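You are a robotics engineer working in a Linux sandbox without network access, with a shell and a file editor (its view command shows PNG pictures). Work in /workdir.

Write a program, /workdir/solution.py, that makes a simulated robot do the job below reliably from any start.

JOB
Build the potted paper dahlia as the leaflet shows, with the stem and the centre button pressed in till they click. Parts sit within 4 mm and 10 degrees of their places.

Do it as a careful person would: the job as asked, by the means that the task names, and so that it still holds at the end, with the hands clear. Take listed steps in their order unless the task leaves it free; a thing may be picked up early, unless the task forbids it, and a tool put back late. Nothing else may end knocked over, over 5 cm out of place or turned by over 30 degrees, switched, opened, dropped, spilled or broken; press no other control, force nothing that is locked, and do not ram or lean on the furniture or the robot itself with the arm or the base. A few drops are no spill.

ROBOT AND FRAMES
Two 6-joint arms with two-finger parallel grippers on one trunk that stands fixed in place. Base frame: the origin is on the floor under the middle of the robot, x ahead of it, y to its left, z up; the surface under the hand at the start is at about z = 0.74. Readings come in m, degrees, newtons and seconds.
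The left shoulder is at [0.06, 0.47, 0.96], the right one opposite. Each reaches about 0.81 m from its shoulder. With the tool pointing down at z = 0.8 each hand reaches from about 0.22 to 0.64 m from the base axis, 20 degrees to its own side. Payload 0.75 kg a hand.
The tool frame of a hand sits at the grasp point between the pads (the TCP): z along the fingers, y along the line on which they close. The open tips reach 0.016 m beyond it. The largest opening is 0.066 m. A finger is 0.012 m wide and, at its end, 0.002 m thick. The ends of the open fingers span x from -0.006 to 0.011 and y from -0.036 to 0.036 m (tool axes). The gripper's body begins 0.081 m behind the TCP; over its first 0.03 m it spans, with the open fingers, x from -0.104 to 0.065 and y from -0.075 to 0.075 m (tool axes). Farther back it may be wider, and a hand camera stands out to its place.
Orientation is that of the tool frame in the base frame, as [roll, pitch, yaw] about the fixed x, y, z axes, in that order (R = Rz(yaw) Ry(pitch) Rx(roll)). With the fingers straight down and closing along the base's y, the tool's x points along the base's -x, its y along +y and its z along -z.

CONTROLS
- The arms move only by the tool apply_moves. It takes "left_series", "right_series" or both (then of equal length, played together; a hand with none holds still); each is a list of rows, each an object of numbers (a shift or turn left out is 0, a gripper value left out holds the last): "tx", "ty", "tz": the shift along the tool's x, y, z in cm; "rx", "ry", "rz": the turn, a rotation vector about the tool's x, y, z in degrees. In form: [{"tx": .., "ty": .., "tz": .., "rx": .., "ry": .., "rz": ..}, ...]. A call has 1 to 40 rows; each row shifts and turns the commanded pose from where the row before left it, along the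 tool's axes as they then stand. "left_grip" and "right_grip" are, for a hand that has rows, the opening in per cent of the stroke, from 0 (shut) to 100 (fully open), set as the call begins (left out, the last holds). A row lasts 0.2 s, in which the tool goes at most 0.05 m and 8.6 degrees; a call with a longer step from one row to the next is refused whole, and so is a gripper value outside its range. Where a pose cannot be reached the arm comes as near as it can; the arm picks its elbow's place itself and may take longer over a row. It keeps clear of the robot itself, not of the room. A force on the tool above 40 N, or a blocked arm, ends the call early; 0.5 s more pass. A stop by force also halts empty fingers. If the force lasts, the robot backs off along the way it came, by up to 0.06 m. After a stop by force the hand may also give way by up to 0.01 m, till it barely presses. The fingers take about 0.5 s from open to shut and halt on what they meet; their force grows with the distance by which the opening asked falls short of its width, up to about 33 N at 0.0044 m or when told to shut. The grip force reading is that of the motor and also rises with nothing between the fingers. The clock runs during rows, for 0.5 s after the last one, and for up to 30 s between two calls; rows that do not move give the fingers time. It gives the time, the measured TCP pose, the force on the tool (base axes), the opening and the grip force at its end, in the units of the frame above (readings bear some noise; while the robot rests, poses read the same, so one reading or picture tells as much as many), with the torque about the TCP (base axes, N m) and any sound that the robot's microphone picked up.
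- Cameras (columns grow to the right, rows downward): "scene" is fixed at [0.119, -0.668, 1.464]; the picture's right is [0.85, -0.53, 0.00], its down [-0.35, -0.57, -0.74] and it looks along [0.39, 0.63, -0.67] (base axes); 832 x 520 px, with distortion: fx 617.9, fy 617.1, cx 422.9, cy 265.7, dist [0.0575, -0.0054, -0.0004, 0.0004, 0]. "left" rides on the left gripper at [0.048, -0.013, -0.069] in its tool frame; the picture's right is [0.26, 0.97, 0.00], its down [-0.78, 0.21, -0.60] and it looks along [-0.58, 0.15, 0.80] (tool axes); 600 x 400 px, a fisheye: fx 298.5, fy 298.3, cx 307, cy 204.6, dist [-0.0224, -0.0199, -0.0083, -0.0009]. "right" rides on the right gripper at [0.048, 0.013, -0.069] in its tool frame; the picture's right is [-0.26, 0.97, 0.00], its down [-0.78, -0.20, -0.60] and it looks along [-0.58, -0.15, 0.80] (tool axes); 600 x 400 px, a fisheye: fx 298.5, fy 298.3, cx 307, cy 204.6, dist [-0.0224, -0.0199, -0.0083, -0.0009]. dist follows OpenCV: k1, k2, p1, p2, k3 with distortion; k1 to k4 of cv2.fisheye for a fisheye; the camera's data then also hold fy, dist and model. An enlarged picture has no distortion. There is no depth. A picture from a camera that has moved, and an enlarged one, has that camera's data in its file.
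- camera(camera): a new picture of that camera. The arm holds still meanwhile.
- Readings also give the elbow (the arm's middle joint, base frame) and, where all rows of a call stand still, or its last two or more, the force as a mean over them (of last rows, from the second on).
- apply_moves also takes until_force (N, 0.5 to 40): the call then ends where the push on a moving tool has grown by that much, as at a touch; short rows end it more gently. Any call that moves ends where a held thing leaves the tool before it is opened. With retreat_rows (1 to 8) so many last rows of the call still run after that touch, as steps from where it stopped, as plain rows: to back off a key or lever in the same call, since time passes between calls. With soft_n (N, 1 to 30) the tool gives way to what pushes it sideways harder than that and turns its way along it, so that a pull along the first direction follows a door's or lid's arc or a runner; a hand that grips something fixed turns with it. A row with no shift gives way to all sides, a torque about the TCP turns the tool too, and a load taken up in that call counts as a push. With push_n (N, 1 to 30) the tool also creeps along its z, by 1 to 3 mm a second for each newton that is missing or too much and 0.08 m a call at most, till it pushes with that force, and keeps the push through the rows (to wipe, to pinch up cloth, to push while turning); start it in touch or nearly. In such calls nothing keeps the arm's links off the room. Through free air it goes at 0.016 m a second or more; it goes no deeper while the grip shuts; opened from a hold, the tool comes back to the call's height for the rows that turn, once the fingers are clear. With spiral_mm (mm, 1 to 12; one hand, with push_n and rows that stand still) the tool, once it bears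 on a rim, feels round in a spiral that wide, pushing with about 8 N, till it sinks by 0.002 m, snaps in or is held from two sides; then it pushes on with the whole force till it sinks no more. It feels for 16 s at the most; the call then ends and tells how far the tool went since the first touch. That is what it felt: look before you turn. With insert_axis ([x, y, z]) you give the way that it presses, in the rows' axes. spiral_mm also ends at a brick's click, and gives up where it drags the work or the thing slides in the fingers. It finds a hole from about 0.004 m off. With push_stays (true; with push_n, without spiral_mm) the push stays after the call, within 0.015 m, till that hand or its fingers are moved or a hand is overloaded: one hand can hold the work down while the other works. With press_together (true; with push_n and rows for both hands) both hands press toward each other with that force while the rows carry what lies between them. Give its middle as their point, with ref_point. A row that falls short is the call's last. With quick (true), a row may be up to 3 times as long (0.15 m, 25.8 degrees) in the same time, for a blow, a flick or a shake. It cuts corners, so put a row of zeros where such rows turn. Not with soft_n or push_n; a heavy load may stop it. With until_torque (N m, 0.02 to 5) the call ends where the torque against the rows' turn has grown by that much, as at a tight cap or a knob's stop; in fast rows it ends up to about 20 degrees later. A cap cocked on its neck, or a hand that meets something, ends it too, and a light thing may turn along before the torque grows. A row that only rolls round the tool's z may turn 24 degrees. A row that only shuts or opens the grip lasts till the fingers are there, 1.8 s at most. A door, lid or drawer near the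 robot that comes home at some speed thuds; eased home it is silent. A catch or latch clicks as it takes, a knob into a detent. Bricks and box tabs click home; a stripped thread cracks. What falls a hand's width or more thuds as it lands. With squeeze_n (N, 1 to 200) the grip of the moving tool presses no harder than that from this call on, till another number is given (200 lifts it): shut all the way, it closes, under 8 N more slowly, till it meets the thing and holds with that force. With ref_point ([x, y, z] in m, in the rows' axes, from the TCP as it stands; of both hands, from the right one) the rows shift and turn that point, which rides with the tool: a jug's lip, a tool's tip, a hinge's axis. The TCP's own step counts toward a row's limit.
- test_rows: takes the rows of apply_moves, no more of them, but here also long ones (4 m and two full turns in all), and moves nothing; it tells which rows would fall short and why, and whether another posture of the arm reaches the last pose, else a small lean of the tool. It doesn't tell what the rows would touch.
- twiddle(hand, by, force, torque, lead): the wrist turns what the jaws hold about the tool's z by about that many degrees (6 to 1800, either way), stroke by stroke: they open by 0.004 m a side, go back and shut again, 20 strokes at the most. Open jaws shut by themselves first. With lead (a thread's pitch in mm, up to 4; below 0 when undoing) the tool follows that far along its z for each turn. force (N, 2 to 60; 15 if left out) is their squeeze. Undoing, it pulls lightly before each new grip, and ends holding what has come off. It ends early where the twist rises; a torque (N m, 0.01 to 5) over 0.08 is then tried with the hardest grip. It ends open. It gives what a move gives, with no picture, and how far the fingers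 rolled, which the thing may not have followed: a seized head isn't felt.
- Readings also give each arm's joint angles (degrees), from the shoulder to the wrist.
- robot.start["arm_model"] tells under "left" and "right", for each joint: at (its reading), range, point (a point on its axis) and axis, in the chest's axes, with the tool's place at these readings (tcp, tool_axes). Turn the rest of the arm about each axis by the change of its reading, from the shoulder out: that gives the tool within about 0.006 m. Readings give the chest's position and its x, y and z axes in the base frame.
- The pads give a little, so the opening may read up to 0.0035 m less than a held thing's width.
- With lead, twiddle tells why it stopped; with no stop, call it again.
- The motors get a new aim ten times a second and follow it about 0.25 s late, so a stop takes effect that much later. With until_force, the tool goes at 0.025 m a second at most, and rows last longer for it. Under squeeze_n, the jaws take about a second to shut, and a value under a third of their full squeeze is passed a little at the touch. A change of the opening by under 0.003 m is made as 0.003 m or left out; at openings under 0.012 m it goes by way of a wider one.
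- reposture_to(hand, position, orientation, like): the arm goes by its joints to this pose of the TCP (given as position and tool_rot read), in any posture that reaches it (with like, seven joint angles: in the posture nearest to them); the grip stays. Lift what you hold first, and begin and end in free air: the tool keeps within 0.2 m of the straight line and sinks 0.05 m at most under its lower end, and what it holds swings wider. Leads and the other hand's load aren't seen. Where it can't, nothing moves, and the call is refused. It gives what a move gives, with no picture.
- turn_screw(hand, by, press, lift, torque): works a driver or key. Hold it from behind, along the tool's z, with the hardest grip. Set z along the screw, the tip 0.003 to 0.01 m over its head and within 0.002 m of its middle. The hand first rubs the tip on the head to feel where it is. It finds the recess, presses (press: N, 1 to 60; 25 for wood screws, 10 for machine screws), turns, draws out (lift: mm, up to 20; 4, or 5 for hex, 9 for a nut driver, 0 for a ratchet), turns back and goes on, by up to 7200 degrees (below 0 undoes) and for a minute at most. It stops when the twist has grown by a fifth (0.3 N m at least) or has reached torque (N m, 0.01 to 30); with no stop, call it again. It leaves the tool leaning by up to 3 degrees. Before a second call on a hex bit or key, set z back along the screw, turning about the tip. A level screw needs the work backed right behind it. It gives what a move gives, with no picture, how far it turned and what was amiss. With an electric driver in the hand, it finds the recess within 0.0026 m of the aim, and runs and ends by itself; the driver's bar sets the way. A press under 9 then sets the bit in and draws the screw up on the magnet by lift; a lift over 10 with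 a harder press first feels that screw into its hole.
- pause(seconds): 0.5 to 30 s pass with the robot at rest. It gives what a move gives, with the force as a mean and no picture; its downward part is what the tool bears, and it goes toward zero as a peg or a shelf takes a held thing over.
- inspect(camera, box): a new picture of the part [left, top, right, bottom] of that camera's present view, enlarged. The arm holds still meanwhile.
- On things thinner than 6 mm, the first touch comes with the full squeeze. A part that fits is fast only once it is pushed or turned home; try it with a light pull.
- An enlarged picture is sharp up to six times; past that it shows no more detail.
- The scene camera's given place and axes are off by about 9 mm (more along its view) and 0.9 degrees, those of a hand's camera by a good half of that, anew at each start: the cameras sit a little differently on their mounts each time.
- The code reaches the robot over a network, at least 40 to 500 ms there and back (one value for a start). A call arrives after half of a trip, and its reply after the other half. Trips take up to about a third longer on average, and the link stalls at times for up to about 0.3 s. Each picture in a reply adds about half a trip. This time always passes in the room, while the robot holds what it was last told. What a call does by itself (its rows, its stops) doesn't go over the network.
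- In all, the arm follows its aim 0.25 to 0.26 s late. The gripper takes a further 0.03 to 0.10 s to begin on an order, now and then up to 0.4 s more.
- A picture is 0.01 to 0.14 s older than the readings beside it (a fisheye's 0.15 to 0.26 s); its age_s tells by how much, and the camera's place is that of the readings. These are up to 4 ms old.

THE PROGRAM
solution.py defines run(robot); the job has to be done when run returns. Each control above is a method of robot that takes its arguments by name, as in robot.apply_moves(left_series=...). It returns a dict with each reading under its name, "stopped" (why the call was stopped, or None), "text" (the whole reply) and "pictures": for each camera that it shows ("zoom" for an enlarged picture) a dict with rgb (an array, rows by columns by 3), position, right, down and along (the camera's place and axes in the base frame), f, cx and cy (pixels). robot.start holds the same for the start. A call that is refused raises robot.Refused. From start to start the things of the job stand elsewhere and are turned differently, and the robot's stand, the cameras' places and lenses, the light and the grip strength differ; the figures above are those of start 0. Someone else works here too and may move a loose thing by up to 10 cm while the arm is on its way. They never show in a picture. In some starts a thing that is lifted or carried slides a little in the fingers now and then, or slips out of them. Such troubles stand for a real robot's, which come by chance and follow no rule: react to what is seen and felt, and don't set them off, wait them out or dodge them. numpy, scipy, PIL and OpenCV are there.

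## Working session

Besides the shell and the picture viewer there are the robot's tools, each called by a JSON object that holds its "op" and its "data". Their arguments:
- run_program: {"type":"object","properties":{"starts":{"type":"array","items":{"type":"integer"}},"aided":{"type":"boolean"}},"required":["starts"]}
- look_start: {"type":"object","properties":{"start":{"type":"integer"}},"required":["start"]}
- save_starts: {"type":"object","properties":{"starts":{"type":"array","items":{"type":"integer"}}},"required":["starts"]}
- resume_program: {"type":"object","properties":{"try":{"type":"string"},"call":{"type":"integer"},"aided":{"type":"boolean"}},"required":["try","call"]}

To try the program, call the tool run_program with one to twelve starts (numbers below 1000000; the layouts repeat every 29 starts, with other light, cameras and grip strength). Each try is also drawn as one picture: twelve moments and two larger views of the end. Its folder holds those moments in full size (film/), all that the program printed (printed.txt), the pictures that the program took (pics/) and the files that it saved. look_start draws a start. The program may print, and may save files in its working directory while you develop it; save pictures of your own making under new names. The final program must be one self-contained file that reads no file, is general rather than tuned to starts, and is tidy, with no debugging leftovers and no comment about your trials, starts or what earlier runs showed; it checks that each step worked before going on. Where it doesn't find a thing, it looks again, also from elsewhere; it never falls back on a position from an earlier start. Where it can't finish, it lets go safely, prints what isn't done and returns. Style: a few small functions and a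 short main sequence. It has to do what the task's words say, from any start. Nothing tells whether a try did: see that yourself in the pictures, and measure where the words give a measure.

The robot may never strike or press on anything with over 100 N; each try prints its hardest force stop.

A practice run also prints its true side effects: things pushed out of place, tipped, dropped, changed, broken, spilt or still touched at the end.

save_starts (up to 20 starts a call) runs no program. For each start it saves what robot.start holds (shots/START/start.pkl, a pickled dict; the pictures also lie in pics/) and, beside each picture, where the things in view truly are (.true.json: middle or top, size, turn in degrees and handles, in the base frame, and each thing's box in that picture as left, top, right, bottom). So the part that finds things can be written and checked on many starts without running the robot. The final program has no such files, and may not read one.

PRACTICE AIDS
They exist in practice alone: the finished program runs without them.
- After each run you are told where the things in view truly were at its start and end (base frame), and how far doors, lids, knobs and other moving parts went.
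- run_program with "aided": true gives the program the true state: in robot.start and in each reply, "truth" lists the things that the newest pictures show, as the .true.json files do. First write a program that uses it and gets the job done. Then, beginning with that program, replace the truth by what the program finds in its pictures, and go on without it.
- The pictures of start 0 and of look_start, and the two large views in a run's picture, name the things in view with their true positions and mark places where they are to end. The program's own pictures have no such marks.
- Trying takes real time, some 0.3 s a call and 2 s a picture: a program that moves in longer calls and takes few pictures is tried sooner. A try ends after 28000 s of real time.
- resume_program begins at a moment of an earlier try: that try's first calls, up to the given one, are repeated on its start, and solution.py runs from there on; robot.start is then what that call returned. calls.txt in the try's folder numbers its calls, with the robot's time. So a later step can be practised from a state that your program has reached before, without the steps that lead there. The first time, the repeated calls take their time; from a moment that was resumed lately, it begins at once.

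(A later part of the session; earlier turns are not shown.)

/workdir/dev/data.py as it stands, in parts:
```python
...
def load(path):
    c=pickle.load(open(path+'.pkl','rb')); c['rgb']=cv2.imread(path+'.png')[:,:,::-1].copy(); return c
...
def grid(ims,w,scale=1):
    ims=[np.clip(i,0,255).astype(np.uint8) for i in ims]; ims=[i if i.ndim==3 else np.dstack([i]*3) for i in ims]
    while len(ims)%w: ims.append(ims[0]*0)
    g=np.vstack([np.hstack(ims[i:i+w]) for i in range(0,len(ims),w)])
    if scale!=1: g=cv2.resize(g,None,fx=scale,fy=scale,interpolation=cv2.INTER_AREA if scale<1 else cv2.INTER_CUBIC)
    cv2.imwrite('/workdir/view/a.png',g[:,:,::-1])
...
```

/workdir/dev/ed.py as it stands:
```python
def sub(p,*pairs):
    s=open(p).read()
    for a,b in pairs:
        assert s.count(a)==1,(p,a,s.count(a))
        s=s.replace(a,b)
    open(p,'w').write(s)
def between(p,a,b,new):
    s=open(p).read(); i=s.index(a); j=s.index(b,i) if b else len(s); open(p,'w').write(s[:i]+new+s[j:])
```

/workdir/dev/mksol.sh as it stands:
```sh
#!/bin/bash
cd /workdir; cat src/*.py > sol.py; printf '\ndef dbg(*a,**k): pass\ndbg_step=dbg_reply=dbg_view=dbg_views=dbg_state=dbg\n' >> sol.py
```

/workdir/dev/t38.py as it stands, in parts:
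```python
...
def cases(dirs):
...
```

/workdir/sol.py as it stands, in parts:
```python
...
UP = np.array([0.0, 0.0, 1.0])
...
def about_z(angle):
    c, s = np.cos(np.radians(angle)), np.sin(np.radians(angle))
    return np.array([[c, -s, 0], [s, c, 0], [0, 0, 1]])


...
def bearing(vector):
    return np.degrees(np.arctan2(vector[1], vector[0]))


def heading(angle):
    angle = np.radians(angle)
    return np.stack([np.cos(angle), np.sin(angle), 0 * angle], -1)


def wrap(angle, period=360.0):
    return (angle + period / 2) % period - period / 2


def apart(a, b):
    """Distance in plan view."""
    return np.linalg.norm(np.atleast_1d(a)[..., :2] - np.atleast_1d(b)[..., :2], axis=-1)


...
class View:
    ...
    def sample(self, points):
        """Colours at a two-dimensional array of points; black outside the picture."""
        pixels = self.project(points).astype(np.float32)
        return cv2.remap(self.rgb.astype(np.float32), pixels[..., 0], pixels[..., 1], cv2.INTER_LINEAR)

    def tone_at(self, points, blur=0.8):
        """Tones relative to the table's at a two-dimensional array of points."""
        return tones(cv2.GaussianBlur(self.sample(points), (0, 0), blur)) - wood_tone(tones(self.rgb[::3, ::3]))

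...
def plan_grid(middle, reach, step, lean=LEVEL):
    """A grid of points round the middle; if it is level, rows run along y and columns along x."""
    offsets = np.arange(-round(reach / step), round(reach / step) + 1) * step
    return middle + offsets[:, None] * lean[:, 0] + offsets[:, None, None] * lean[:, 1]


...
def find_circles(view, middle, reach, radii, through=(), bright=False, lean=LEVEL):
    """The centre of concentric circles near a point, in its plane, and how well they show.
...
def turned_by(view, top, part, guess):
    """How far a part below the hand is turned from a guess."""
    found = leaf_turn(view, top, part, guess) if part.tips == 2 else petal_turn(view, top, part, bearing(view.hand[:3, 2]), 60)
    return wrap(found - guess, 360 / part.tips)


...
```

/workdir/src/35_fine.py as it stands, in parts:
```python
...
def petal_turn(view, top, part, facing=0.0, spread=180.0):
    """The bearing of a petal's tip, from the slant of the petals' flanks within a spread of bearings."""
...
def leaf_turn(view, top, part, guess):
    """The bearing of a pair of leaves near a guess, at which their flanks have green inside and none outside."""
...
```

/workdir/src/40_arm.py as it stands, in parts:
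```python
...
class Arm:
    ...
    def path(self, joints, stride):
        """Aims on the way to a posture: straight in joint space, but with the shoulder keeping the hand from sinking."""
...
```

```bash
cd /workdir && awk '$1>2090' runs/036_start58/out.txt | grep -v '^   ' | cut -c1-150 | head -12; grep -h -B1 -A3 regrip runs/03[346]*/out.txt | grep -E 'regrip|seated|turned' | sed 's/np.float64//; s/name //' | cut -c1-120; grep -c seated runs/036*/out.txt
```

```text
2092 regrip (np.float64(-31.90931567444857), 30) 0.0068 [-1.08 -0.51 -0.06]
2109 160_top shows 1.423 off [-0.2  0.2  0. ]
2130 161_hover name stamen ring shows 2.143 off [-0.22  1.51 -0.19] T TRUE stamen [232  96 745] yaw -167.0 tilt 0
2141 gripped 0.0211 [ 1.91 -1.14  0.07]
2144 162_hold shows 1.919 through 1.452 moved [ 1.59 -1.04  0.46] at [ 6.25  0.15 -5.56] T TRUE stamen [231  97 784] yaw -163.0 tilt 1
2151 turn 49.26 49.26 0
2161 163_hold shows 1.92 through 1.478 moved [-0.06  0.06 -0.41] at [ 5.99  0.22 -5.24] T TRUE stamen [351 -53 997] yaw -114.0 tilt 1
2177 entry [ 0.43 -0.13 -0.26]
2178 164_in shows 1.494 T TRUE stamen [351 -53 976] yaw -114.0 tilt 1
2182 release True 0 [ 0.67 -0.38  2.08]
2188 === thread button left -98.05 30 -89.92 30 1.1 0.0125
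2192 165_top shows 1.443 off [ 0.4 -0.2  0. ]
984 073_seated calyx turn 89 off 6.232 T TRUE calyx [353 -54 891] yaw -51.0 tilt 0
1013 regrip ((-31.925968763981345), 30) 0.016 [ 0.71 -0.02  0.23]
1014 074_seated calyx turn 89 off -9.488 T TRUE calyx [352 -54 894] yaw -53.0 tilt 1
1023 turned 0.016 [ 0.12 -0.02 -0.05]
1042 077_seated calyx turn 89.5 off 12.82 T TRUE calyx [354 -54 891] yaw -43.0 tilt 0
1070 regrip ((-31.913924642063733), 30) 0.0163 [-0.05  0.22 -0.69]
1071 078_seated calyx turn 89.5 off -9.05 T TRUE calyx [352 -55 894] yaw -54.0 tilt 0
1081 turned 0.0163 [-0.41  0.87 -0.02]
1100 081_seated calyx turn 89.5 off 8.938 T TRUE calyx [353 -54 891] yaw -45.0 tilt 0
1128 regrip ((-31.91486293336871), 30) 0.0163 [ 0.89 -0.11 -0.38]
1129 082_seated calyx turn 89.5 off -8.224 T TRUE calyx [353 -55 895] yaw -54.0 tilt 1
1138 turned 0.0163 [-0.2   1.05 -0.29]
1783 133_seated cream ring turn 112 off -5.795 T TRUE cream [352 -52 955] yaw 17.0 tilt 0
1811 regrip ((-31.927836266388766), 30) 0.0065 [-0.78 -0.77  0.25]
1830 135_seated cream ring turn 112 off -15.8 T TRUE cream [352 -53 955] yaw 12.0 tilt 0
1971 155_seated cream ring turn 112 off -20.08 T TRUE cream [351 -52 955] yaw 7.0 tilt 0
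1999 regrip ((-31.913013428393462), 30) 0.0095 [-0.42 -0.68  0.98]
2017 157_seated cream ring turn 112 off -11.48 T TRUE cream [352 -52 955] yaw 13.0 tilt 0
2045 regrip ((-31.900982828656225), 30) 0.0065 [-0.84 -0.84 -0.24]
2063 159_seated cream ring turn 112 off -12.43 T TRUE cream [351 -52 955] yaw 15.0 tilt 0
2092 regrip ((-31.90931567444857), 30) 0.0068 [-1.08 -0.51 -0.06]
918 076_seated small leaves turn 142 off 10.5 T TRUE small [457  22 859] yaw -28.0 tilt 0
949 regrip ((-15.912879494515451), 55) 0.0149 [ 0.54  0.03 -0.16]
950 077_seated small leaves turn 142 off 8 T TRUE small [456  22 859] yaw -28.0 tilt 0
957 turned 0.0144 [-1.82  1.7   0.13]
979 080_seated small leaves turn 141.5 off -8 T TRUE small [457  21 859] yaw -46.0 tilt 0
1010 regrip ((-15.90646843679071), 55) 0.0142 [-1.53  0.98 -1.42]
1011 081_seated small leaves turn 141.5 off -2 T TRUE small [456  22 861] yaw -39.0 tilt 1
1017 turned 0.0142 [-0.18  0.08  1.11]
1954 163_seated peach ring turn 51.5 off -7.656 T TRUE peach [457  21 946] yaw 178.0 tilt 0
1982 regrip ((-18.89961562959659), 30) 0.016 [-0.28  0.27  0.68]
1983 164_seated peach ring turn 51.5 off -6.355 T TRUE peach [456  21 949] yaw -177.0 tilt 1
1993 turned 0.016 [ 0.62 -0.25  0.03]
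1015 078_seated calyx turn 31.5 off 7.737 T TRUE calyx [508  77 891] yaw -105.0 tilt 0
1044 regrip ((-12.08032256060661), 30) 0.0173 [0.71 0.99 0.31]
1045 079_seated calyx turn 31.5 off 7.473 T TRUE calyx [508  77 893] yaw -106.0 tilt 0
1050 turned 0.0173 [-0.87  1.31 -0.91]
1070 082_seated calyx turn 31.5 off -13.26 T TRUE calyx [508  77 891] yaw -94.0 tilt 0
1098 regrip ((-12.066407994500139), 30) 0.0167 [ 0.59  0.93 -0.87]
1099 083_seated calyx turn 31.5 off -6.936 T TRUE calyx [509  77 893] yaw -88.0 tilt 1
1108 turned 0.0163 [ 0.23 -0.16  0.97]
1792 147_seated coral ring turn 50 off -8.833 T TRUE coral [509  79 935] yaw 77.0 tilt 0
1819 regrip ((-12.086600900898873), 30) 0.0173 [0.97 0.62 0.44]
1820 148_seated coral ring turn 50 off -7.241 T TRUE coral [508  79 938] yaw 80.0 tilt 0
1828 turned 0.017 [-0.5   0.31 -0.13]
1041 075_seated calyx turn 39 off -7.085 T TRUE calyx [434  70 891] yaw -148.0 tilt 0
1071 regrip ((-17.76079262342212), 30) 0.0174 [-0.4  -0.34  0.26]
1072 076_seated calyx turn 39 off -4.647 T TRUE calyx [434  70 893] yaw -150.0 tilt 0
1079 turned 0.0174 [-0.79 -0.38  0.63]
1100 079_seated calyx turn 39 off -5.67 T TRUE calyx [433  70 891] yaw -145.0 tilt 0
1130 regrip ((-17.752290490273822), 30) 0.0174 [-0.99 -0.42 -0.26]
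1131 080_seated calyx turn 39 off -7.905 T TRUE calyx [433  70 895] yaw -152.0 tilt 1
1140 turned 0.0174 [-0.63  0.   -0.09]
2202 169_seated coral ring turn 50 off 13.83 T TRUE coral [446 -52 935] yaw -9.0 tilt 0
2225 regrip ((75.76162609158027), 30) 0.0159 [-0.06 -0.73  1.03]
2226 170_seated coral ring turn 50 off -6.391 T TRUE coral [449 -50 942] yaw 8.0 tilt 0
2236 turned 0.0159 [-0.45 -0.9   0.08]
1164 094_seated calyx turn 60 off -6.728 T TRUE calyx [421 -31 891] yaw 126.0 tilt 0
1194 regrip ((-25.672403777502282), 30) 0.0166 [ 0.11  0.02 -1.11]
1195 095_seated calyx turn 60 off -8.529 T TRUE calyx [420 -31 893] yaw 126.0 tilt 0
1205 turned 0.0162 [-0.24  0.29  0.16]
1633 139_seated rose pink ring turn 60.5 off 13.26 T TRUE rose [422 -33 924] yaw 146.0 tilt 0
1654 regrip ((-25.758255798940674), 30) 0.0162 [0.88 0.39 2.65]
1655 140_seated rose pink ring turn 60.5 off -1.969 T TRUE rose [421 -33 925] yaw 132.0 tilt 0
1660 turned 0.0162 [0.64 0.08 0.2 ]
2036 178_seated peach ring turn 60.5 off -6.193 T TRUE peach [422 -33 945] yaw 144.0 tilt 0
2064 regrip ((-25.69575288086137), 30) 0.016 [-0.29 -0.22  1.9 ]
2065 179_seated peach ring turn 60.5 off -20.2 T TRUE peach [421 -33 948] yaw 133.0 tilt 0
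2076 turned 0.016 [ 0.61 -0.3   0.25]
891 059_seated small leaves turn 131 off 12.5 T TRUE small [468 -13 859] yaw -37.0 tilt 0
917 regrip ((83.62317540388808), 55) 0.0143 [-0.79 -1.76 -2.99]
918 060_seated small leaves turn 131 off 20.5 T TRUE small [468 -13 860] yaw -28.0 tilt 1
929 turned 0.0143 [-1.42 -1.7   1.51]
runs/036_start58/out.txt:24
runs/036_start59/out.txt:22
runs/036_start60/out.txt:22
runs/036_start61/out.txt:19
runs/036_start62/out.txt:16
runs/036_start63/out.txt:15
runs/036_start64/out.txt:13
runs/036_start65/out.txt:14
runs/036_start70/out.txt:21
runs/036_start73/out.txt:0
runs/036_start75/out.txt:16
runs/036_start77/out.txt:0
```

```bash
cd /workdir && cat runs/036_start58/printed.txt | cut -c1-300; ls runs/036_start58; cat > dev/t50.py <<'P'
# last true yaw of each part on the stem, against the large leaves
import sys,glob,pickle,numpy as np
N=['large leaf pair','small leaf pair','star calyx','crimson petal ring','dark pink petal ring','rose pink petal ring','coral petal ring','peach petal ring','cream petal ring']
for d in sys.argv[1:]:
    last={}; when={}
    for f in sorted(glob.glob(d+'/v/*.truth')):
        T=pickle.load(open(f,'rb')); T=T['things'] if isinstance(T,dict) else T
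        for x in T:
            if x['name'] in N: last[x['name']]=x; when[x['name']]=f[-9:-6]
    if not all(n in last and last[n]['centre'][2]>.8 for n in N): print(d,'incomplete'); continue
    v=[last[n]['yaw'] for n in N]
    print(d[5:],[round((x-v[0]-t+p/2)%p-p/2) for x,t,p in zip(v[1:],(90,0,0,15,0,18,0,22.5),(180,36,30,30,36,36,45,45))],[when[n] for n in N])
P
python dev/t50.py runs/03[346]*
```

```text
Starting over, because the left arm was stopped.
The dahlia is built.
calls.txt
film
film.png
out.txt
pics
printed.txt
solution.py
state_1.pkl
state_10.pkl
state_11.pkl
state_12.pkl
state_13.pkl
state_14.pkl
state_15.pkl
state_2.pkl
state_3.pkl
state_4.pkl
state_5.pkl
state_6.pkl
state_7.pkl
state_8.pkl
state_9.pkl
state_planted.pkl
state_surveyed.pkl
steps.txt
v
033_start29 [-12, -14, 12, 12, -18, -18, -19, 16] ['155', '155', '155', '155', '155', '155', '155', '155', '155']
033_start31 [-2, -15, 14, -11, -7, -5, -11, -6] ['188', '188', '188', '188', '188', '188', '188', '188', '188']
033_start33 [0, 2, -1, 0, -1, -1, -2, -6] ['139', '139', '139', '139', '139', '139', '139', '139', '139']
033_start35 [0, 4, 0, -1, -1, -3, 1, -2] ['121', '121', '121', '121', '121', '121', '121', '121', '121']
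033_start36 [3, -11, 0, 1, 0, -1, 2, -6] ['138', '138', '138', '138', '138', '138', '138', '138', '138']
033_start37 [-6, -9, -9, -9, -9, -8, -13, 4] ['144', '144', '144', '144', '144', '144', '144', '144', '144']
033_start41 [1, -1, -1, 0, 1, 2, 0, 2] ['142', '142', '142', '142', '142', '142', '142', '142', '142']
033_start42 [-1, 0, -1, -2, 3, -3, -2, 0] ['145', '145', '145', '145', '145', '145', '145', '145', '145']
034_start30 [0, 0, -2, 0, 0, 3, -1, 0] ['200', '200', '200', '200', '200', '200', '200', '200', '200']
034_start32 [0, -8, -1, 0, -2, 1, 4, 4] ['154', '154', '154', '154', '154', '154', '154', '154', '154']
034_start38 [1, 2, 2, 1, -1, 0, -3, 2] ['134', '134', '134', '134', '134', '134', '134', '134', '134']
034_start39 [1, 2, 1, 1, -1, 4, -1, 4] ['141', '141', '141', '141', '141', '141', '141', '141', '141']
034_start40 [1, 1, 0, -3, 5, 1, 0, 0] ['139', '139', '139', '139', '139', '139', '139', '139', '139']
034_start43 [-1, 1, 1, 0, 0, 3, 0, -2] ['158', '158', '158', '158', '158', '158', '158', '158', '158']
034_start44 [0, -5, -1, -1, -2, 0, -2, 4] ['240', '240', '240', '240', '240', '240', '240', '240', '240']
034_start45 [1, 1, 0, 0, 0, 0, -2, 2] ['204', '204', '204', '204', '204', '204', '204', '204', '204']
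034_start46 [0, 0, 1, 1, 12, 14, 14, 16] ['144', '144', '144', '144', '144', '144', '144', '144', '144']
034_start47 [-1, 2, 2, 1, -1, 1, -1, 0] ['165', '165', '165', '165', '165', '165', '165', '165', '165']
runs/034_start48 incomplete
036_start58 [0, 9, 0, 1, 1, 1, -3, -6] ['169', '169', '169', '169', '169', '169', '169', '169', '169']
036_start59 [2, -4, -2, 0, 0, -2, 5, 0] ['182', '182', '182', '182', '182', '182', '182', '182', '182']
036_start60 [5, 2, 2, 1, 2, 3, -2, -8] ['276', '276', '276', '276', '276', '276', '276', '276', '276']
036_start61 [2, -7, -3, 3, 3, 0, 1, 2] ['151', '151', '151', '151', '151', '151', '151', '151', '151']
036_start62 [0, 0, 0, 0, -4, 0, 0, 4] ['197', '197', '197', '197', '197', '197', '197', '197', '197']
036_start63 [2, 3, -1, 4, 1, 0, -1, -2] ['151', '151', '151', '151', '151', '151', '151', '151', '151']
036_start64 [0, 0, 0, 0, -1, 1, -1, -4] ['129', '129', '129', '129', '129', '129', '129', '129', '129']
036_start65 [-3, -1, -1, -1, -1, -1, 0, 2] ['157', '157', '157', '157', '157', '157', '157', '157', '157']
036_start70 [2, 4, 0, 0, -1, -4, -4, -2] ['197', '197', '197', '197', '197', '197', '197', '197', '197']
runs/036_start73 incomplete
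036_start75 [0, 0, -1, 0, -1, -1, -3, 0] ['136', '136', '136', '136', '136', '136', '136', '136', '136']
runs/036_start77 incomplete
```

```bash
cd /workdir && cat > dev/t51.py <<'P'
# changes of yaw of seated parts between pictures
import sys,glob,pickle,numpy as np,os
N=['large leaf pair','small leaf pair','star calyx','crimson petal ring','dark pink petal ring','rose pink petal ring','coral petal ring','peach petal ring','cream petal ring']
Z=[.827,.858,.890,.901,.912,.924,.935,.945,.955]
for d in sys.argv[1:]:
    last={}; out=[]
    for f in sorted(glob.glob(d+'/v/*.truth')):
        T=pickle.load(open(f,'rb')); T=T['things'] if isinstance(T,dict) else T
        lab=os.path.basename(glob.glob(f[:-6]+'_*.png')[0])[:-4]; ch=[]
        on=[x for x in T if x['name'] in N and abs(x['centre'][2]-Z[N.index(x['name'])])<.008 and x['tilt']<8]
        for x in on:
            if x['name'] in last:
                dy=(x['yaw']-last[x['name']]+180)%360-180
                if abs(dy)>=3: ch.append('%s%+d'%(x['name'][:4],dy))
            last[x['name']]=x['yaw']
        if ch: out.append(lab+'(n%d):'%len(last)+','.join(ch))
    print(d[5:],' | '.join(out))
P
python dev/t51.py runs/03[346]*
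```

```text
033_start29 073_top(n3):star-29 | 076_top(n3):star+12 | 141_top(n9):smal-9,star-14,crim-14,dark-14,rose-14,cora-14,peac-14,crea-14 | 143_top(n9):star-3,crim-4,dark-4,rose-4,cora-4,peac-3 | 147_top(n9):star-3,crim-3,dark-3,rose-3,cora-3,peac-4,crea+7
033_start31 158_top(n6):star-5,crim-5,dark-5,rose-6 | 160_top(n6):rose-6 | 186_top(n9):smal+3,star+3,crim+4,dark+3,rose+4,cora+4,peac+5,crea+21 | 188_top(n9):smal-3,star-8,crim-9,dark-9,rose-10,cora-11,peac-14
033_start33 
033_start35 069_top(n3):star+4
033_start36 073_top(n3):star+7 | 076_top(n3):star-7 | 079_top(n3):star+7 | 082_top(n3):star-5
033_start37 135_top(n9):smal-7,star-10,crim-11,dark-11,rose-11,cora-11,peac-13,crea-16
033_start41 
033_start42 
034_start30 120_seated(n8):peac-4 | 139_top(n8):peac+3 | 141_seated(n8):peac-3 | 160_top(n8):peac+5 | 180_top(n8):peac-3 | 183_top(n8):peac+8
034_start32 075_seated(n3):star+7 | 076_top(n3):star+11 | 079_seated(n3):star-6 | 080_top(n3):star+9 | 083_seated(n3):star-11 | 084_top(n3):star+9 | 144_seated(n9):crea-13 | 145_top(n9):crea+8
034_start38 124_seated(n9):crea+8
034_start39 
034_start40 078_top(n3):star-5 | 129_seated(n9):crea+8 | 130_top(n9):crea-16
034_start43 059_seated(n2):smal+9 | 060_top(n2):smal-16
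034_start44 123_seated(n2):smal-8 | 124_top(n2):smal+18 | 142_seated(n3):star+20 | 143_top(n3):star-3 | 185_top(n7):cora+14 | 230_seated(n9):crea-3
034_start45 094_seated(n3):star-7 | 095_top(n3):star+7 | 098_seated(n3):star-3 | 102_seated(n3):star-5 | 103_top(n3):star+5
034_start46 089_top(n4):crim+9 | 108_top(n6):larg-13,smal-13,star-13,crim-13,dark-13,rose-13 | 118_seated(n7):cora+14 | 119_top(n7):cora+11
034_start47 097_seated(n3):star+5 | 098_top(n3):star+12 | 101_seated(n3):star-6 | 102_top(n3):star+4 | 106_top(n3):star-3
034_start48 
036_start58 075_top(n3):star+10 | 078_seated(n3):star-11 | 079_top(n3):star+9 | 082_seated(n3):star-9 | 083_top(n3):star+9 | 134_top(n9):crea-5 | 154_top(n9):crea-5 | 156_top(n9):peac+3,crea+6
036_start59 078_top(n2):smal-18 | 081_seated(n2):smal+7 | 106_top(n4):star-3 | 159_hover(n8):larg-4,smal-4,star-4,crim-4,dark-4,rose-4,cora-4,peac-4 | 164_seated(n8):peac+5 | 165_top(n8):peac+5
036_start60 080_top(n3):star+12 | 083_seated(n3):star+6 | 084_top(n3):star+13 | 148_seated(n7):cora+3 | 149_top(n7):cora+10 | 177_top(n9):crea+4 | 200_cap(n9):crea-11
036_start61 077_top(n3):star+5 | 080_seated(n3):star-7 | 081_top(n3):star+8 | 094_top(n4):star-4
036_start62 170_seated(n7):cora+17 | 171_top(n7):cora+6
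036_start63 
036_start64 
036_start65 
036_start70 096_top(n3):star+10 | 140_seated(n6):rose-14 | 179_seated(n8):peac-11 | 180_top(n8):peac+14
036_start73 
036_start75 060_seated(n2):smal+9 | 061_top(n2):smal-21
036_start77 
```

```bash
cd /workdir && grep -v '^   ' runs/034_start46/out.txt | awk '/ 099_/{p=1} p{print} / 110_/{exit}' | cut -c1-170; echo; grep -v '^   ' runs/036_start59/out.txt | awk '/ 155_/{p=1} p{print} / 160_/{exit}' | cut -c1-170; python - <<'P'
import pickle,glob
for d,ns in (('034_start46',('106','107','108')),('036_start59',('158','159'))):
  for n in ns:
    T=pickle.load(open(f'/workdir/runs/{d}/v/{n}.truth','rb')); T=T['things'] if isinstance(T,dict) else T
    print(d,n,[(x['name'][:9],x['centre'],x['yaw']) for x in T if x['name'] in ('weighted clay pot','flower stem','large leaf pair','felt soil disc')])
P
```

```text
1427 099_hover name rose pink ring shows 2.389 off [-0.09  0.13 -0.95] T TRUE rose [ 316 -243  748] yaw 161.0 tilt 0
1438 gripped 0.0174 [0.81 1.08 0.76]
1441 100_hold shows 2.027 through 1.248 moved [ 0.88  0.98 -0.31] at [ 5.05  0.18 -3.97] T TRUE rose [ 314 -245  787] yaw 161.0 tilt 0
1441 101_petals turn 16.86 off 1.325 T TRUE rose [ 314 -245  787] yaw 162.0 tilt 0
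1449 turn -29.45 327.5 0.05084
1460 102_hold shows 2.067 through 0.9602 moved [-0.08 -0.11  0.2 ] at [ 5.03  0.18 -4.21] T TRUE rose [471 -14 998] yaw 111.0 tilt 2
1460 103_petals turn -32.71 off -0.06411 T TRUE rose [471 -14 997] yaw 111.0 tilt 2
1474 entry [-0.69  1.09  0.36]
1477 104_in shows 1.495 T TRUE rose [471 -13 976] yaw 111.0 tilt 2
1485 release True 0.5326 [-0.78  0.55 -0.33]
1492 === thread coral ring left 30.94 30 -32.7 30 0.35 0.2626
1510 105_top shows 1.441 off [-2.6  0.7  0. ]
1511 106_seated name rose pink ring turn 39.5 off 11.11 T TRUE rose [470 -13 924] yaw 122.0 tilt 0
1533 107_seated name rose pink ring turn 39.5 off 13.57 T TRUE rose [469 -11 924] yaw 123.0 tilt 1
1534 turned (np.float64(-20.83505292349583), 35) 0.0069 [ 1.   -0.81  0.07]
1543 108_top shows 1.439 off [ 0.6 -0.2  0. ]
1544 109_seated name rose pink ring turn 39.5 off -0.7204 T TRUE rose [471 -13 924] yaw 110.0 tilt 0
1568 110_hover name coral ring shows 2.339 off [-0.9  -0.5   0.01] T TRUE coral [462 281 749] yaw 85.0 tilt 0

034_start46 106 [('weighted ', [0.47, -0.013, 0.765], -111.0), ('felt soil', [0.47, -0.013, 0.795], -167.0), ('large lea', [0.47, -0.013, 0.827], -141.0), ('flower st', [0.47, -0.013, 0.866], -4.0)]
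034_start46 107 [('weighted ', [0.469, -0.013, 0.765], -112.0), ('felt soil', [0.47, -0.013, 0.796], -167.0), ('large lea', [0.47, -0.013, 0.827], -141.0), ('flower st', [0.469, -0.012, 0.867], -5.0)]
034_start46 108 [('weighted ', [0.471, -0.013, 0.765], -125.0), ('felt soil', [0.471, -0.014, 0.795], 180.0), ('large lea', [0.471, -0.014, 0.827], -154.0), ('flower st', [0.471, -0.013, 0.866], -17.0)]Traceback (most recent call last):
  File "<stdin>", line 4, in <module>
FileNotFoundError: [Errno 2] No such file or directory: '/workdir/runs/036_start59/v/158.truth'
```

```bash
cd /workdir && cat dev/t35.py dev/data.py | head -90
```

```text
import sys,re; sys.path.insert(0,'/workdir/dev'); from data import *
from sol import *
R={}
def cases(kind):
  for f in sorted(glob.glob(f'runs/0[23][0-9]_start*/v/*_{kind}.pkl')):
    t=f[:-len(kind)-5]+'.truth'
    try: T=pickle.load(open(t,'rb'))
    except Exception: continue
    v,e=loadv(f); T=T['things'] if isinstance(T,dict) else T
    T=[x for x in T if NAME.get(x['name']) in PARTS and PARTS[NAME[x['name']]].tips]
    if 'name' in e: T=[x for x in T if NAME[x['name']]==e['name']]
    if not T: continue
    x=min(T,key=lambda x:np.linalg.norm(np.array(x['centre'])-e['top'])); yield f,v,e,NAME[x['name']],x
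if __name__=='__main__':
  for kind in ('petals','seated'):
    R={}
    for f,v,e,n,x in cases(kind):
        p=PARTS[n]; m=e['turn']+turned_by(v,e['top'],p,e['turn']); R.setdefault(n,[]).append(round(wrap(m-x['yaw'],360/p.tips)))
    for n,r in R.items(): print(kind,n,r if len(r)<20 else ('n',len(r),'sd %.1f'%np.std(r),'big',[x for x in r if abs(x)>3]))
import sys,json,pickle,glob
sys.path.insert(0,'/workdir')
import cv2,numpy as np
def load(path):
    c=pickle.load(open(path+'.pkl','rb')); c['rgb']=cv2.imread(path+'.png')[:,:,::-1].copy(); return c
def truth(s):
    d={}
    for cam in ('scene','left','right'):
        for t in json.load(open(f'/workdir/shots/{s}/pics/000_{cam}.true.json'))['things']: d[(t['name'],tuple(t['centre']))]=t
    return list(d.values())
def grid(ims,w,scale=1):
    ims=[np.clip(i,0,255).astype(np.uint8) for i in ims]; ims=[i if i.ndim==3 else np.dstack([i]*3) for i in ims]
    while len(ims)%w: ims.append(ims[0]*0)
    g=np.vstack([np.hstack(ims[i:i+w]) for i in range(0,len(ims),w)])
    if scale!=1: g=cv2.resize(g,None,fx=scale,fy=scale,interpolation=cv2.INTER_AREA if scale<1 else cv2.INTER_CUBIC)
    cv2.imwrite('/workdir/view/a.png',g[:,:,::-1])
NAME={'weighted clay pot':'pot','felt soil disc':'felt disc','stem sleeve':'sleeve','large leaf pair':'large leaves','small leaf pair':'small leaves','star calyx':'calyx','crimson petal ring':'crimson ring','dark pink petal ring':'dark pink ring','rose pink petal ring':'rose pink ring','coral petal ring':'coral ring','peach petal ring':'peach ring','cream petal ring':'cream ring','stamen ring':'stamen ring','flower stem':'stem'}
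def survey(run,s,N=9):
    import sol
    class R: start=pickle.load(open(f'/workdir/shots/{s}/start.pkl','rb'))
    arms=[sol.Arm(R,h) for h in sol.SIDE]; shots=[]
    for a in arms:
        for n in range(N):
            c=load(f'/workdir/runs/{run}_start{s}/{a.hand}_{n}'); shots.append((a,c))
    return arms,shots
def plot(series,w=640,h=150,label=''):
    im=np.full((h,w,3),255,np.uint8); lo=min(np.min(s) for s in series); hi=max(np.max(s) for s in series)+1e-9
    Y=lambda v:(h-8-(np.asarray(v)-lo)/(hi-lo)*(h-16)).astype(int)
    if lo<0<hi: cv2.line(im,(0,int(Y(0))),(w,int(Y(0))),(200,200,200))
    for s,c in zip(series,[(0,0,200),(220,0,0),(0,150,0),(200,150,0)]):
        p=np.c_[np.linspace(4,w-4,len(s)).astype(int),Y(s)].astype(np.int32); cv2.polylines(im,[p],False,c,1,cv2.LINE_AA)
        for q in p: cv2.circle(im,tuple(map(int,q)),1,c,-1)
    cv2.putText(im,'%s %.2f..%.2f'%(label,lo,hi),(4,12),0,0.4,(0,0,0)); im[-1]=0; im[:,-1]=0; return im
def loadv(path):
    import sol
    path=path[:-4] if path.endswith(('.png','.pkl')) else path
    d,e=pickle.load(open(path+'.pkl','rb')); v=sol.View.__new__(sol.View); v.__dict__.update(d); v.rgb=cv2.imread(path+'.png')[:,:,::-1].copy(); return v,e
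```

View /workdir/view/leaflet.png

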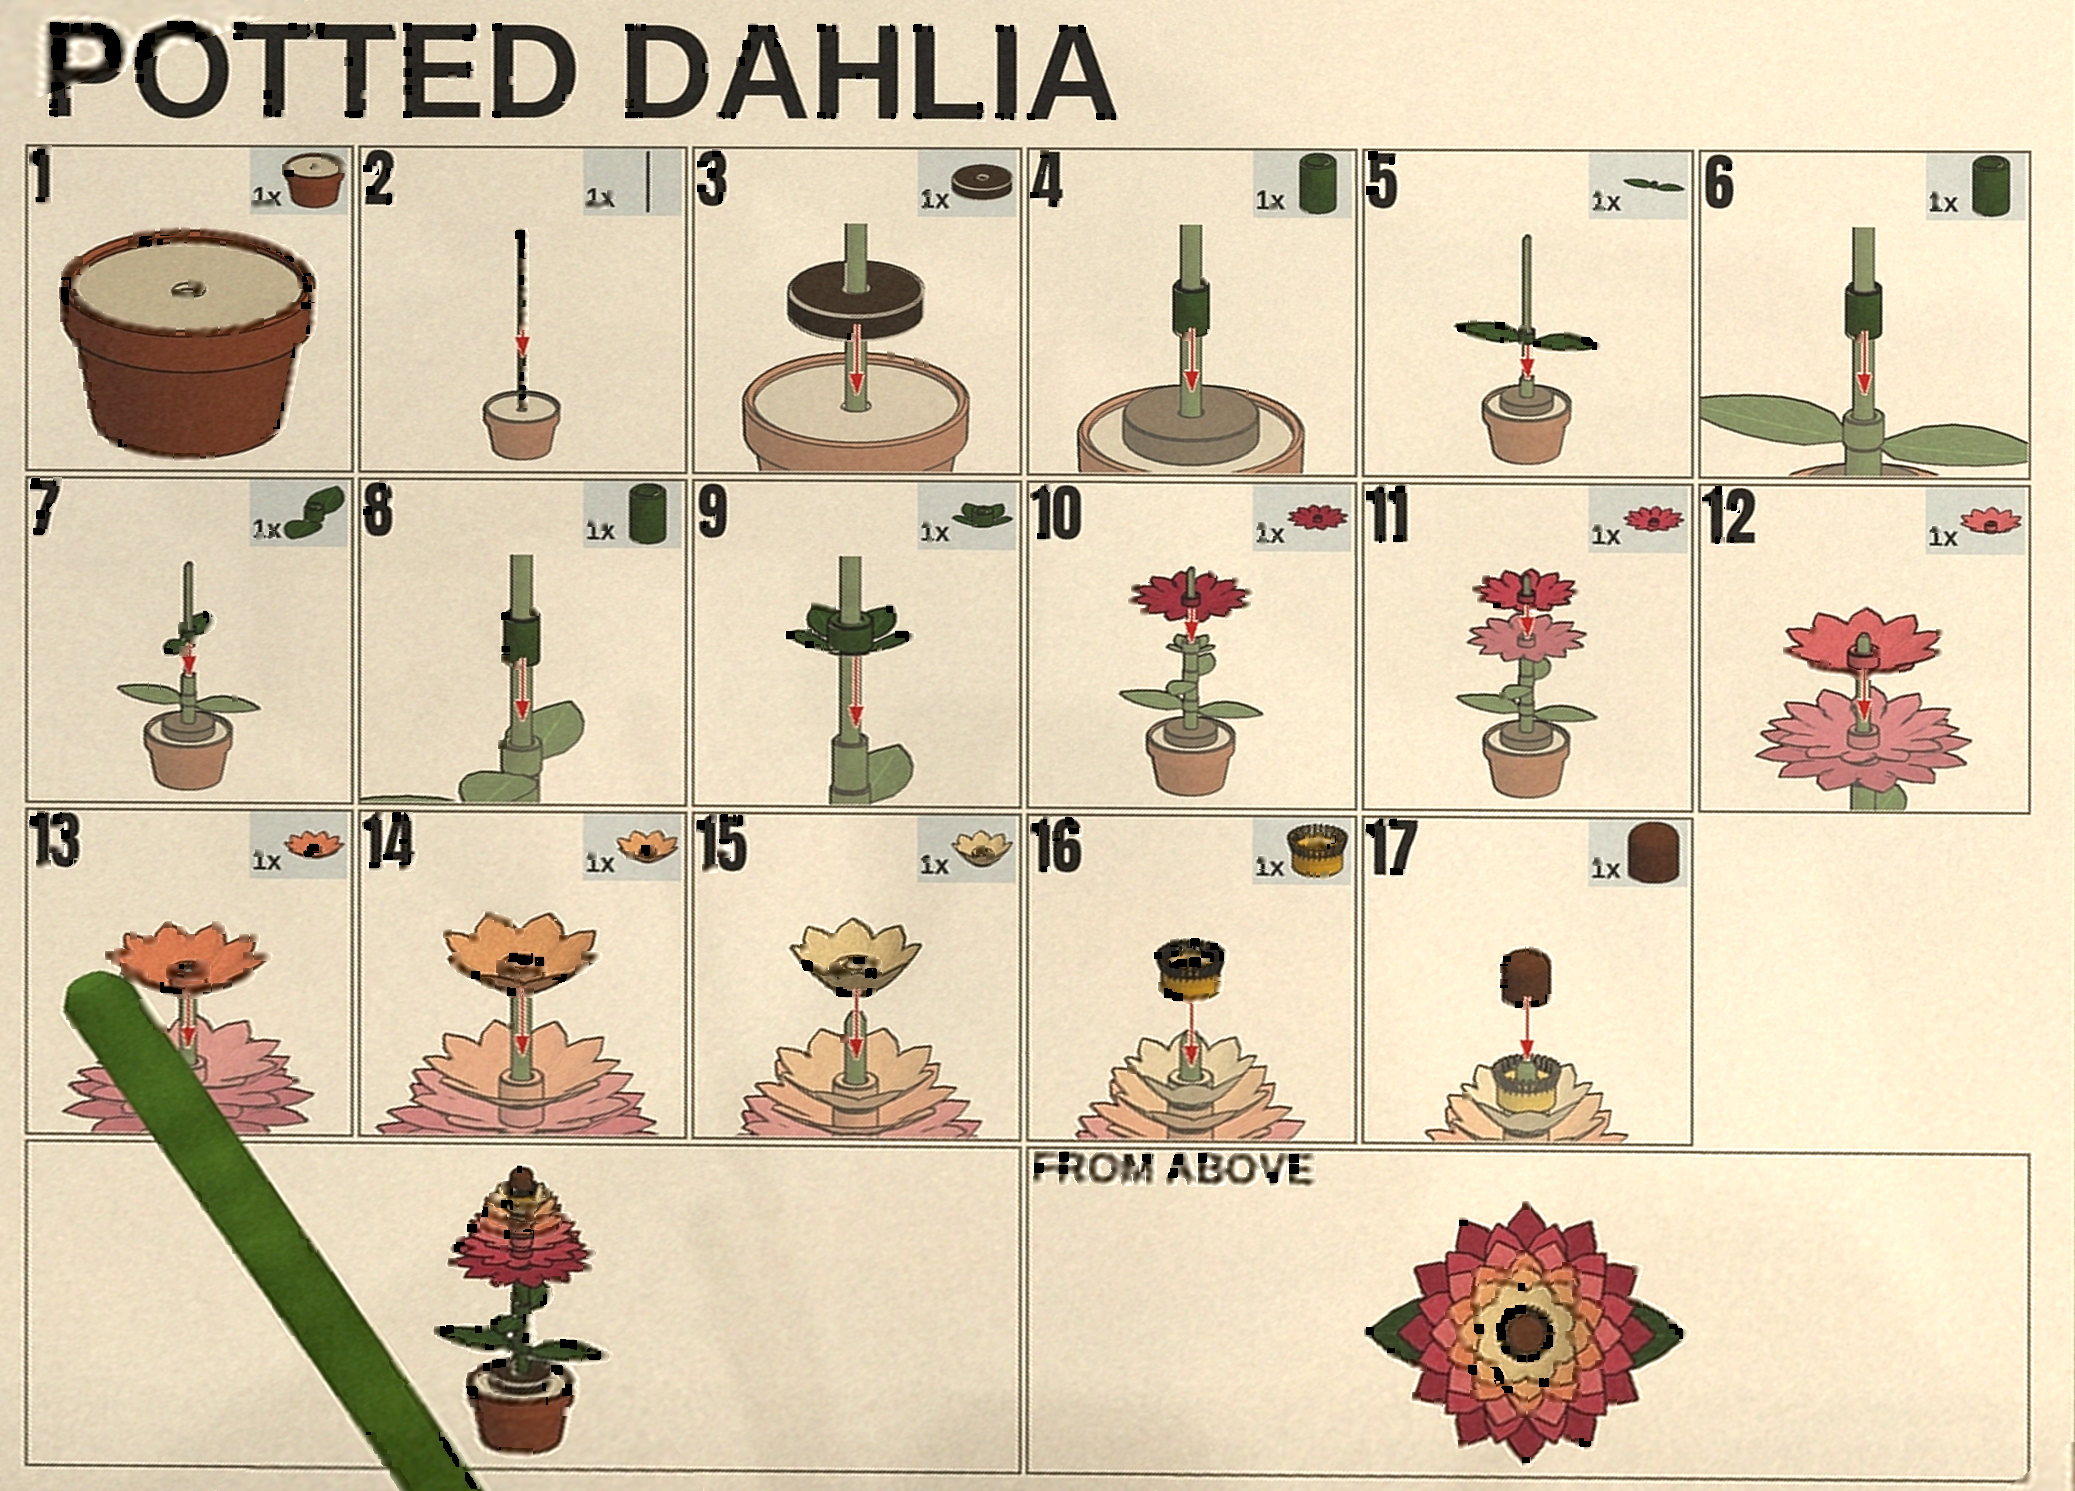

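```bash
cd /workdir && dev/mksol.sh && sed -i "s#runs/0\[23\]\[0-9\]_start#runs/03[3-9]_start#" dev/t35.py && time python dev/t35.py
```

```text
petals large leaves ('n', 50, 'sd 0.6', 'big', [])
petals small leaves ('n', 57, 'sd 0.7', 'big', [])
petals calyx ('n', 49, 'sd 1.2', 'big', [])
petals crimson ring ('n', 53, 'sd 0.5', 'big', [])
petals dark pink ring ('n', 55, 'sd 0.5', 'big', [])
petals rose pink ring ('n', 54, 'sd 0.8', 'big', [])
petals coral ring ('n', 56, 'sd 0.7', 'big', [])
petals peach ring ('n', 57, 'sd 1.0', 'big', [])
petals cream ring ('n', 59, 'sd 0.9', 'big', [])
seated large leaves ('n', 170, 'sd 0.4', 'big', [])
seated small leaves ('n', 38, 'sd 0.8', 'big', [])
seated calyx ('n', 71, 'sd 4.1', 'big', [-6, 4, 9, -4, 5, -6, 7, 4, 5, 5, 4, 4, 7, 5, 5, 7, -5, 8, -5, -11, -10, -9, 4, 5, 4, -6])
seated crimson ring ('n', 30, 'sd 0.7', 'big', [])
seated dark pink ring ('n', 30, 'sd 0.7', 'big', [])
seated rose pink ring ('n', 37, 'sd 0.9', 'big', [])
seated coral ring ('n', 36, 'sd 0.9', 'big', [])
seated peach ring ('n', 42, 'sd 1.1', 'big', [])
seated cream ring ('n', 49, 'sd 1.7', 'big', [-4, -6, -5, -5])
real	0m46.321s
user	0m28.256s
sys	0m0.807s
```

```bash
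cd /workdir && cat > dev/t52.py <<'P'
import sys; sys.path.insert(0,'/workdir/dev'); from t35 import *
C=[c for c in cases('seated') if c[3]=='calyx']
pickle.dump([(f,n,x['yaw']) for f,v,e,n,x in C],open('dev/calyx.pkl','wb'))
ims=[]; p=PARTS['calyx']
for f,v,e,n,x in C:
    err=wrap(e['turn']+turned_by(v,e['top'],p,e['turn'])-x['yaw'],72)
    if abs(err)>4.6:
        top=e['top']+(p.rim-p.height)*UP; b=bearing(v.hand[:3,2])
        g=plan_grid(top,0.032,0.0002,about_z(b)); im=np.clip(v.sample(g)*1.5,0,255).astype(np.uint8).copy()
        for k in range(5):
            d=heading(x['yaw']+72*k-b)*0.025/0.0002
            q=np.unravel_index(np.argmin(apart(g,top+0.025*heading(x['yaw']+72*k))),g.shape[:2]); cv2.circle(im,(int(q[1]),int(q[0])),2,(255,0,0),-1)
        cv2.putText(im,'%s %.0f'%(f[5:16],err),(2,12),0,0.45,(255,255,0)); ims.append(im)
grid(ims[:15],5)
P
python dev/t52.py
```

```text
(no output)
```

View /workdir/view/a.png

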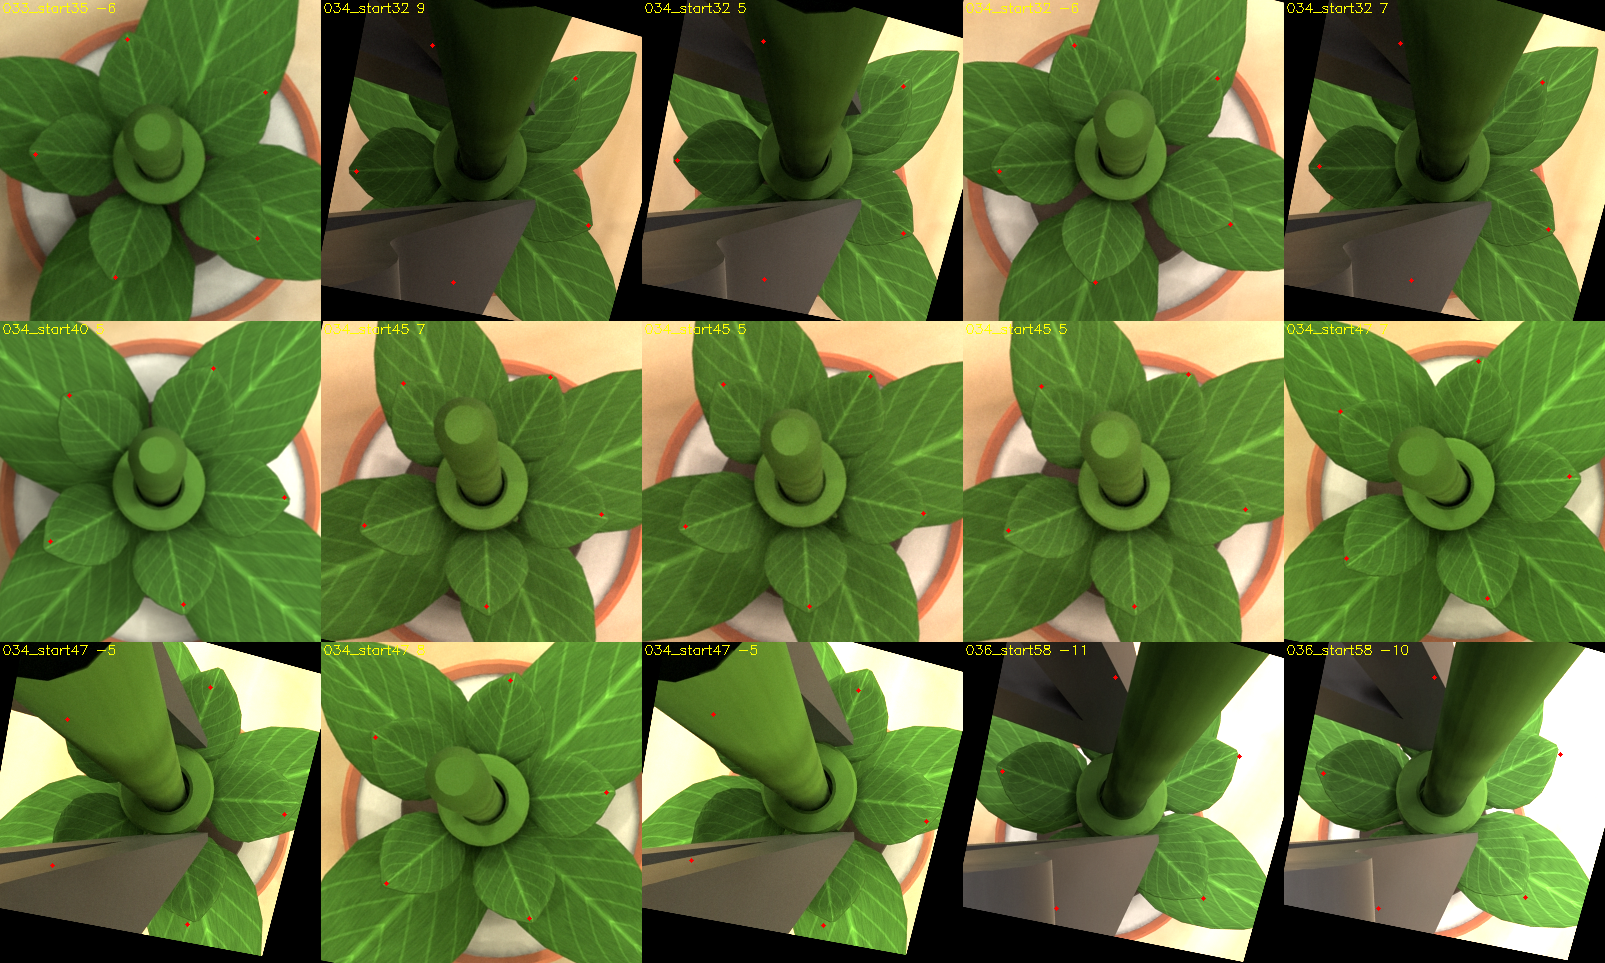

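```bash
cd /workdir && cat > dev/t53.py <<'P'
import sys; sys.path.insert(0,'/workdir/dev'); from t35 import *
p=PARTS['calyx']
C=[(k,)+c for k in ('seated','petals') for c in cases(k) if c[3]=='calyx']
def rib(view, top, part, r0=0.0115, r1=0.021, dz=0.008, clip=0.06, sm=2.0, gap=2, recentre=False):
    if recentre: top=find_circles(view,top,0.003,(part.hub,))[0]
    bearings=np.arange(0,360.0)
    points=top-dz*UP+np.linspace(r0,r1,20)[:,None,None]*heading(bearings)
    light=view.tone_at(points)[...,2]
    ridge=np.clip(light-np.maximum(np.roll(light,gap,1),np.roll(light,-gap,1)),0,clip).mean(axis=0)
    s=ridge.reshape(5,72).sum(0)
    s=(np.exp(-0.5*(wrap(bearings[:72,None]-bearings[:72],72)/sm)**2))@s
    return s.argmax()
def ev(**kw):
    R={'seated':[],'petals':[]}
    for k,f,v,e,n,x in C: R[k].append(wrap(rib(v,e['top'],p,**kw)-x['yaw'],72))
    print(kw,*[(k,'sd %.1f'%np.std(r),[int(x) for x in r if abs(x)>3]) for k,r in R.items()])
ev(); ev(recentre=True); ev(gap=3); ev(gap=3,recentre=True); ev(gap=3,clip=0.15,recentre=True); ev(gap=3,sm=3,recentre=True);ev(gap=3,dz=.006,recentre=True);ev(gap=3,r1=.018,recentre=True)
P
python dev/t53.py
```

```text
{} ('seated', 'sd 2.1', [-7, -8, -9, -4, -7]) ('petals', 'sd 0.5', [])
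{'recentre': True} ('seated', 'sd 0.5', []) ('petals', 'sd 0.5', [])
{'gap': 3} ('seated', 'sd 2.2', [-7, -7, -8, -4, 5, -7, -7]) ('petals', 'sd 0.5', [])
{'gap': 3, 'recentre': True} ('seated', 'sd 0.5', []) ('petals', 'sd 0.5', [])
{'gap': 3, 'clip': 0.15, 'recentre': True} ('seated', 'sd 0.5', []) ('petals', 'sd 0.5', [])
{'gap': 3, 'sm': 3, 'recentre': True} ('seated', 'sd 0.5', []) ('petals', 'sd 0.6', [])
{'gap': 3, 'dz': 0.006, 'recentre': True} ('seated', 'sd 0.7', []) ('petals', 'sd 0.6', [])
{'gap': 3, 'r1': 0.018, 'recentre': True} ('seated', 'sd 0.6', []) ('petals', 'sd 0.6', [])
```

```bash
cd /workdir && python - <<'P'
import sys; sys.path.insert(0,'dev')
from ed import *
between('src/35_fine.py','def turned_by','def trace_stem','''def sepal_turn(view, top, part):
    """The bearing of a sepal, from the bright midribs, since the calyx's outline is lost against the leaves."""
    bearings = np.arange(360.0)
    light = view.tone_at(top - 0.008 * UP + np.linspace(0.0115, 0.021, 20)[:, None, None] * heading(bearings))[..., 2]
    ribs = np.clip(light - np.maximum(np.roll(light, 3, axis=1), np.roll(light, -3, axis=1)), 0, 0.06).sum(axis=0)
    return bearings[(np.exp(-0.5 * (wrap(bearings[:, None] - bearings, 360 / part.tips) / 2) ** 2) @ ribs).argmax()]


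def turned_by(view, top, part, guess):
    """How far a part below the hand is turned from a guess."""
    if part.tips == 2:
        return wrap(leaf_turn(view, top, part, guess) - guess, 180)
    top = find_circles(view, top, 0.003, (part.hub,))[0]
    found = sepal_turn(view, top, part) if part.colour == "green" else petal_turn(view, top, part, bearing(view.hand[:3, 2]), 60)
    return wrap(found - guess, 360 / part.tips)


''')
P
dev/mksol.sh; python dev/t35.py
```

```text
petals large leaves ('n', 50, 'sd 0.6', 'big', [])
petals small leaves ('n', 57, 'sd 0.7', 'big', [])
petals calyx ('n', 49, 'sd 0.5', 'big', [])
petals crimson ring ('n', 53, 'sd 0.6', 'big', [])
petals dark pink ring ('n', 55, 'sd 0.5', 'big', [])
petals rose pink ring ('n', 54, 'sd 0.7', 'big', [])
petals coral ring ('n', 56, 'sd 0.8', 'big', [])
petals peach ring ('n', 57, 'sd 1.2', 'big', [])
petals cream ring ('n', 59, 'sd 1.1', 'big', [])
seated large leaves ('n', 170, 'sd 0.4', 'big', [])
seated small leaves ('n', 38, 'sd 0.8', 'big', [])
seated calyx ('n', 71, 'sd 0.5', 'big', [])
seated crimson ring ('n', 30, 'sd 0.5', 'big', [])
seated dark pink ring ('n', 30, 'sd 0.8', 'big', [])
seated rose pink ring ('n', 37, 'sd 0.8', 'big', [])
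seated coral ring ('n', 36, 'sd 0.8', 'big', [])
seated peach ring ('n', 42, 'sd 0.9', 'big', [4])
seated cream ring ('n', 49, 'sd 1.3', 'big', [-5, -4])
```

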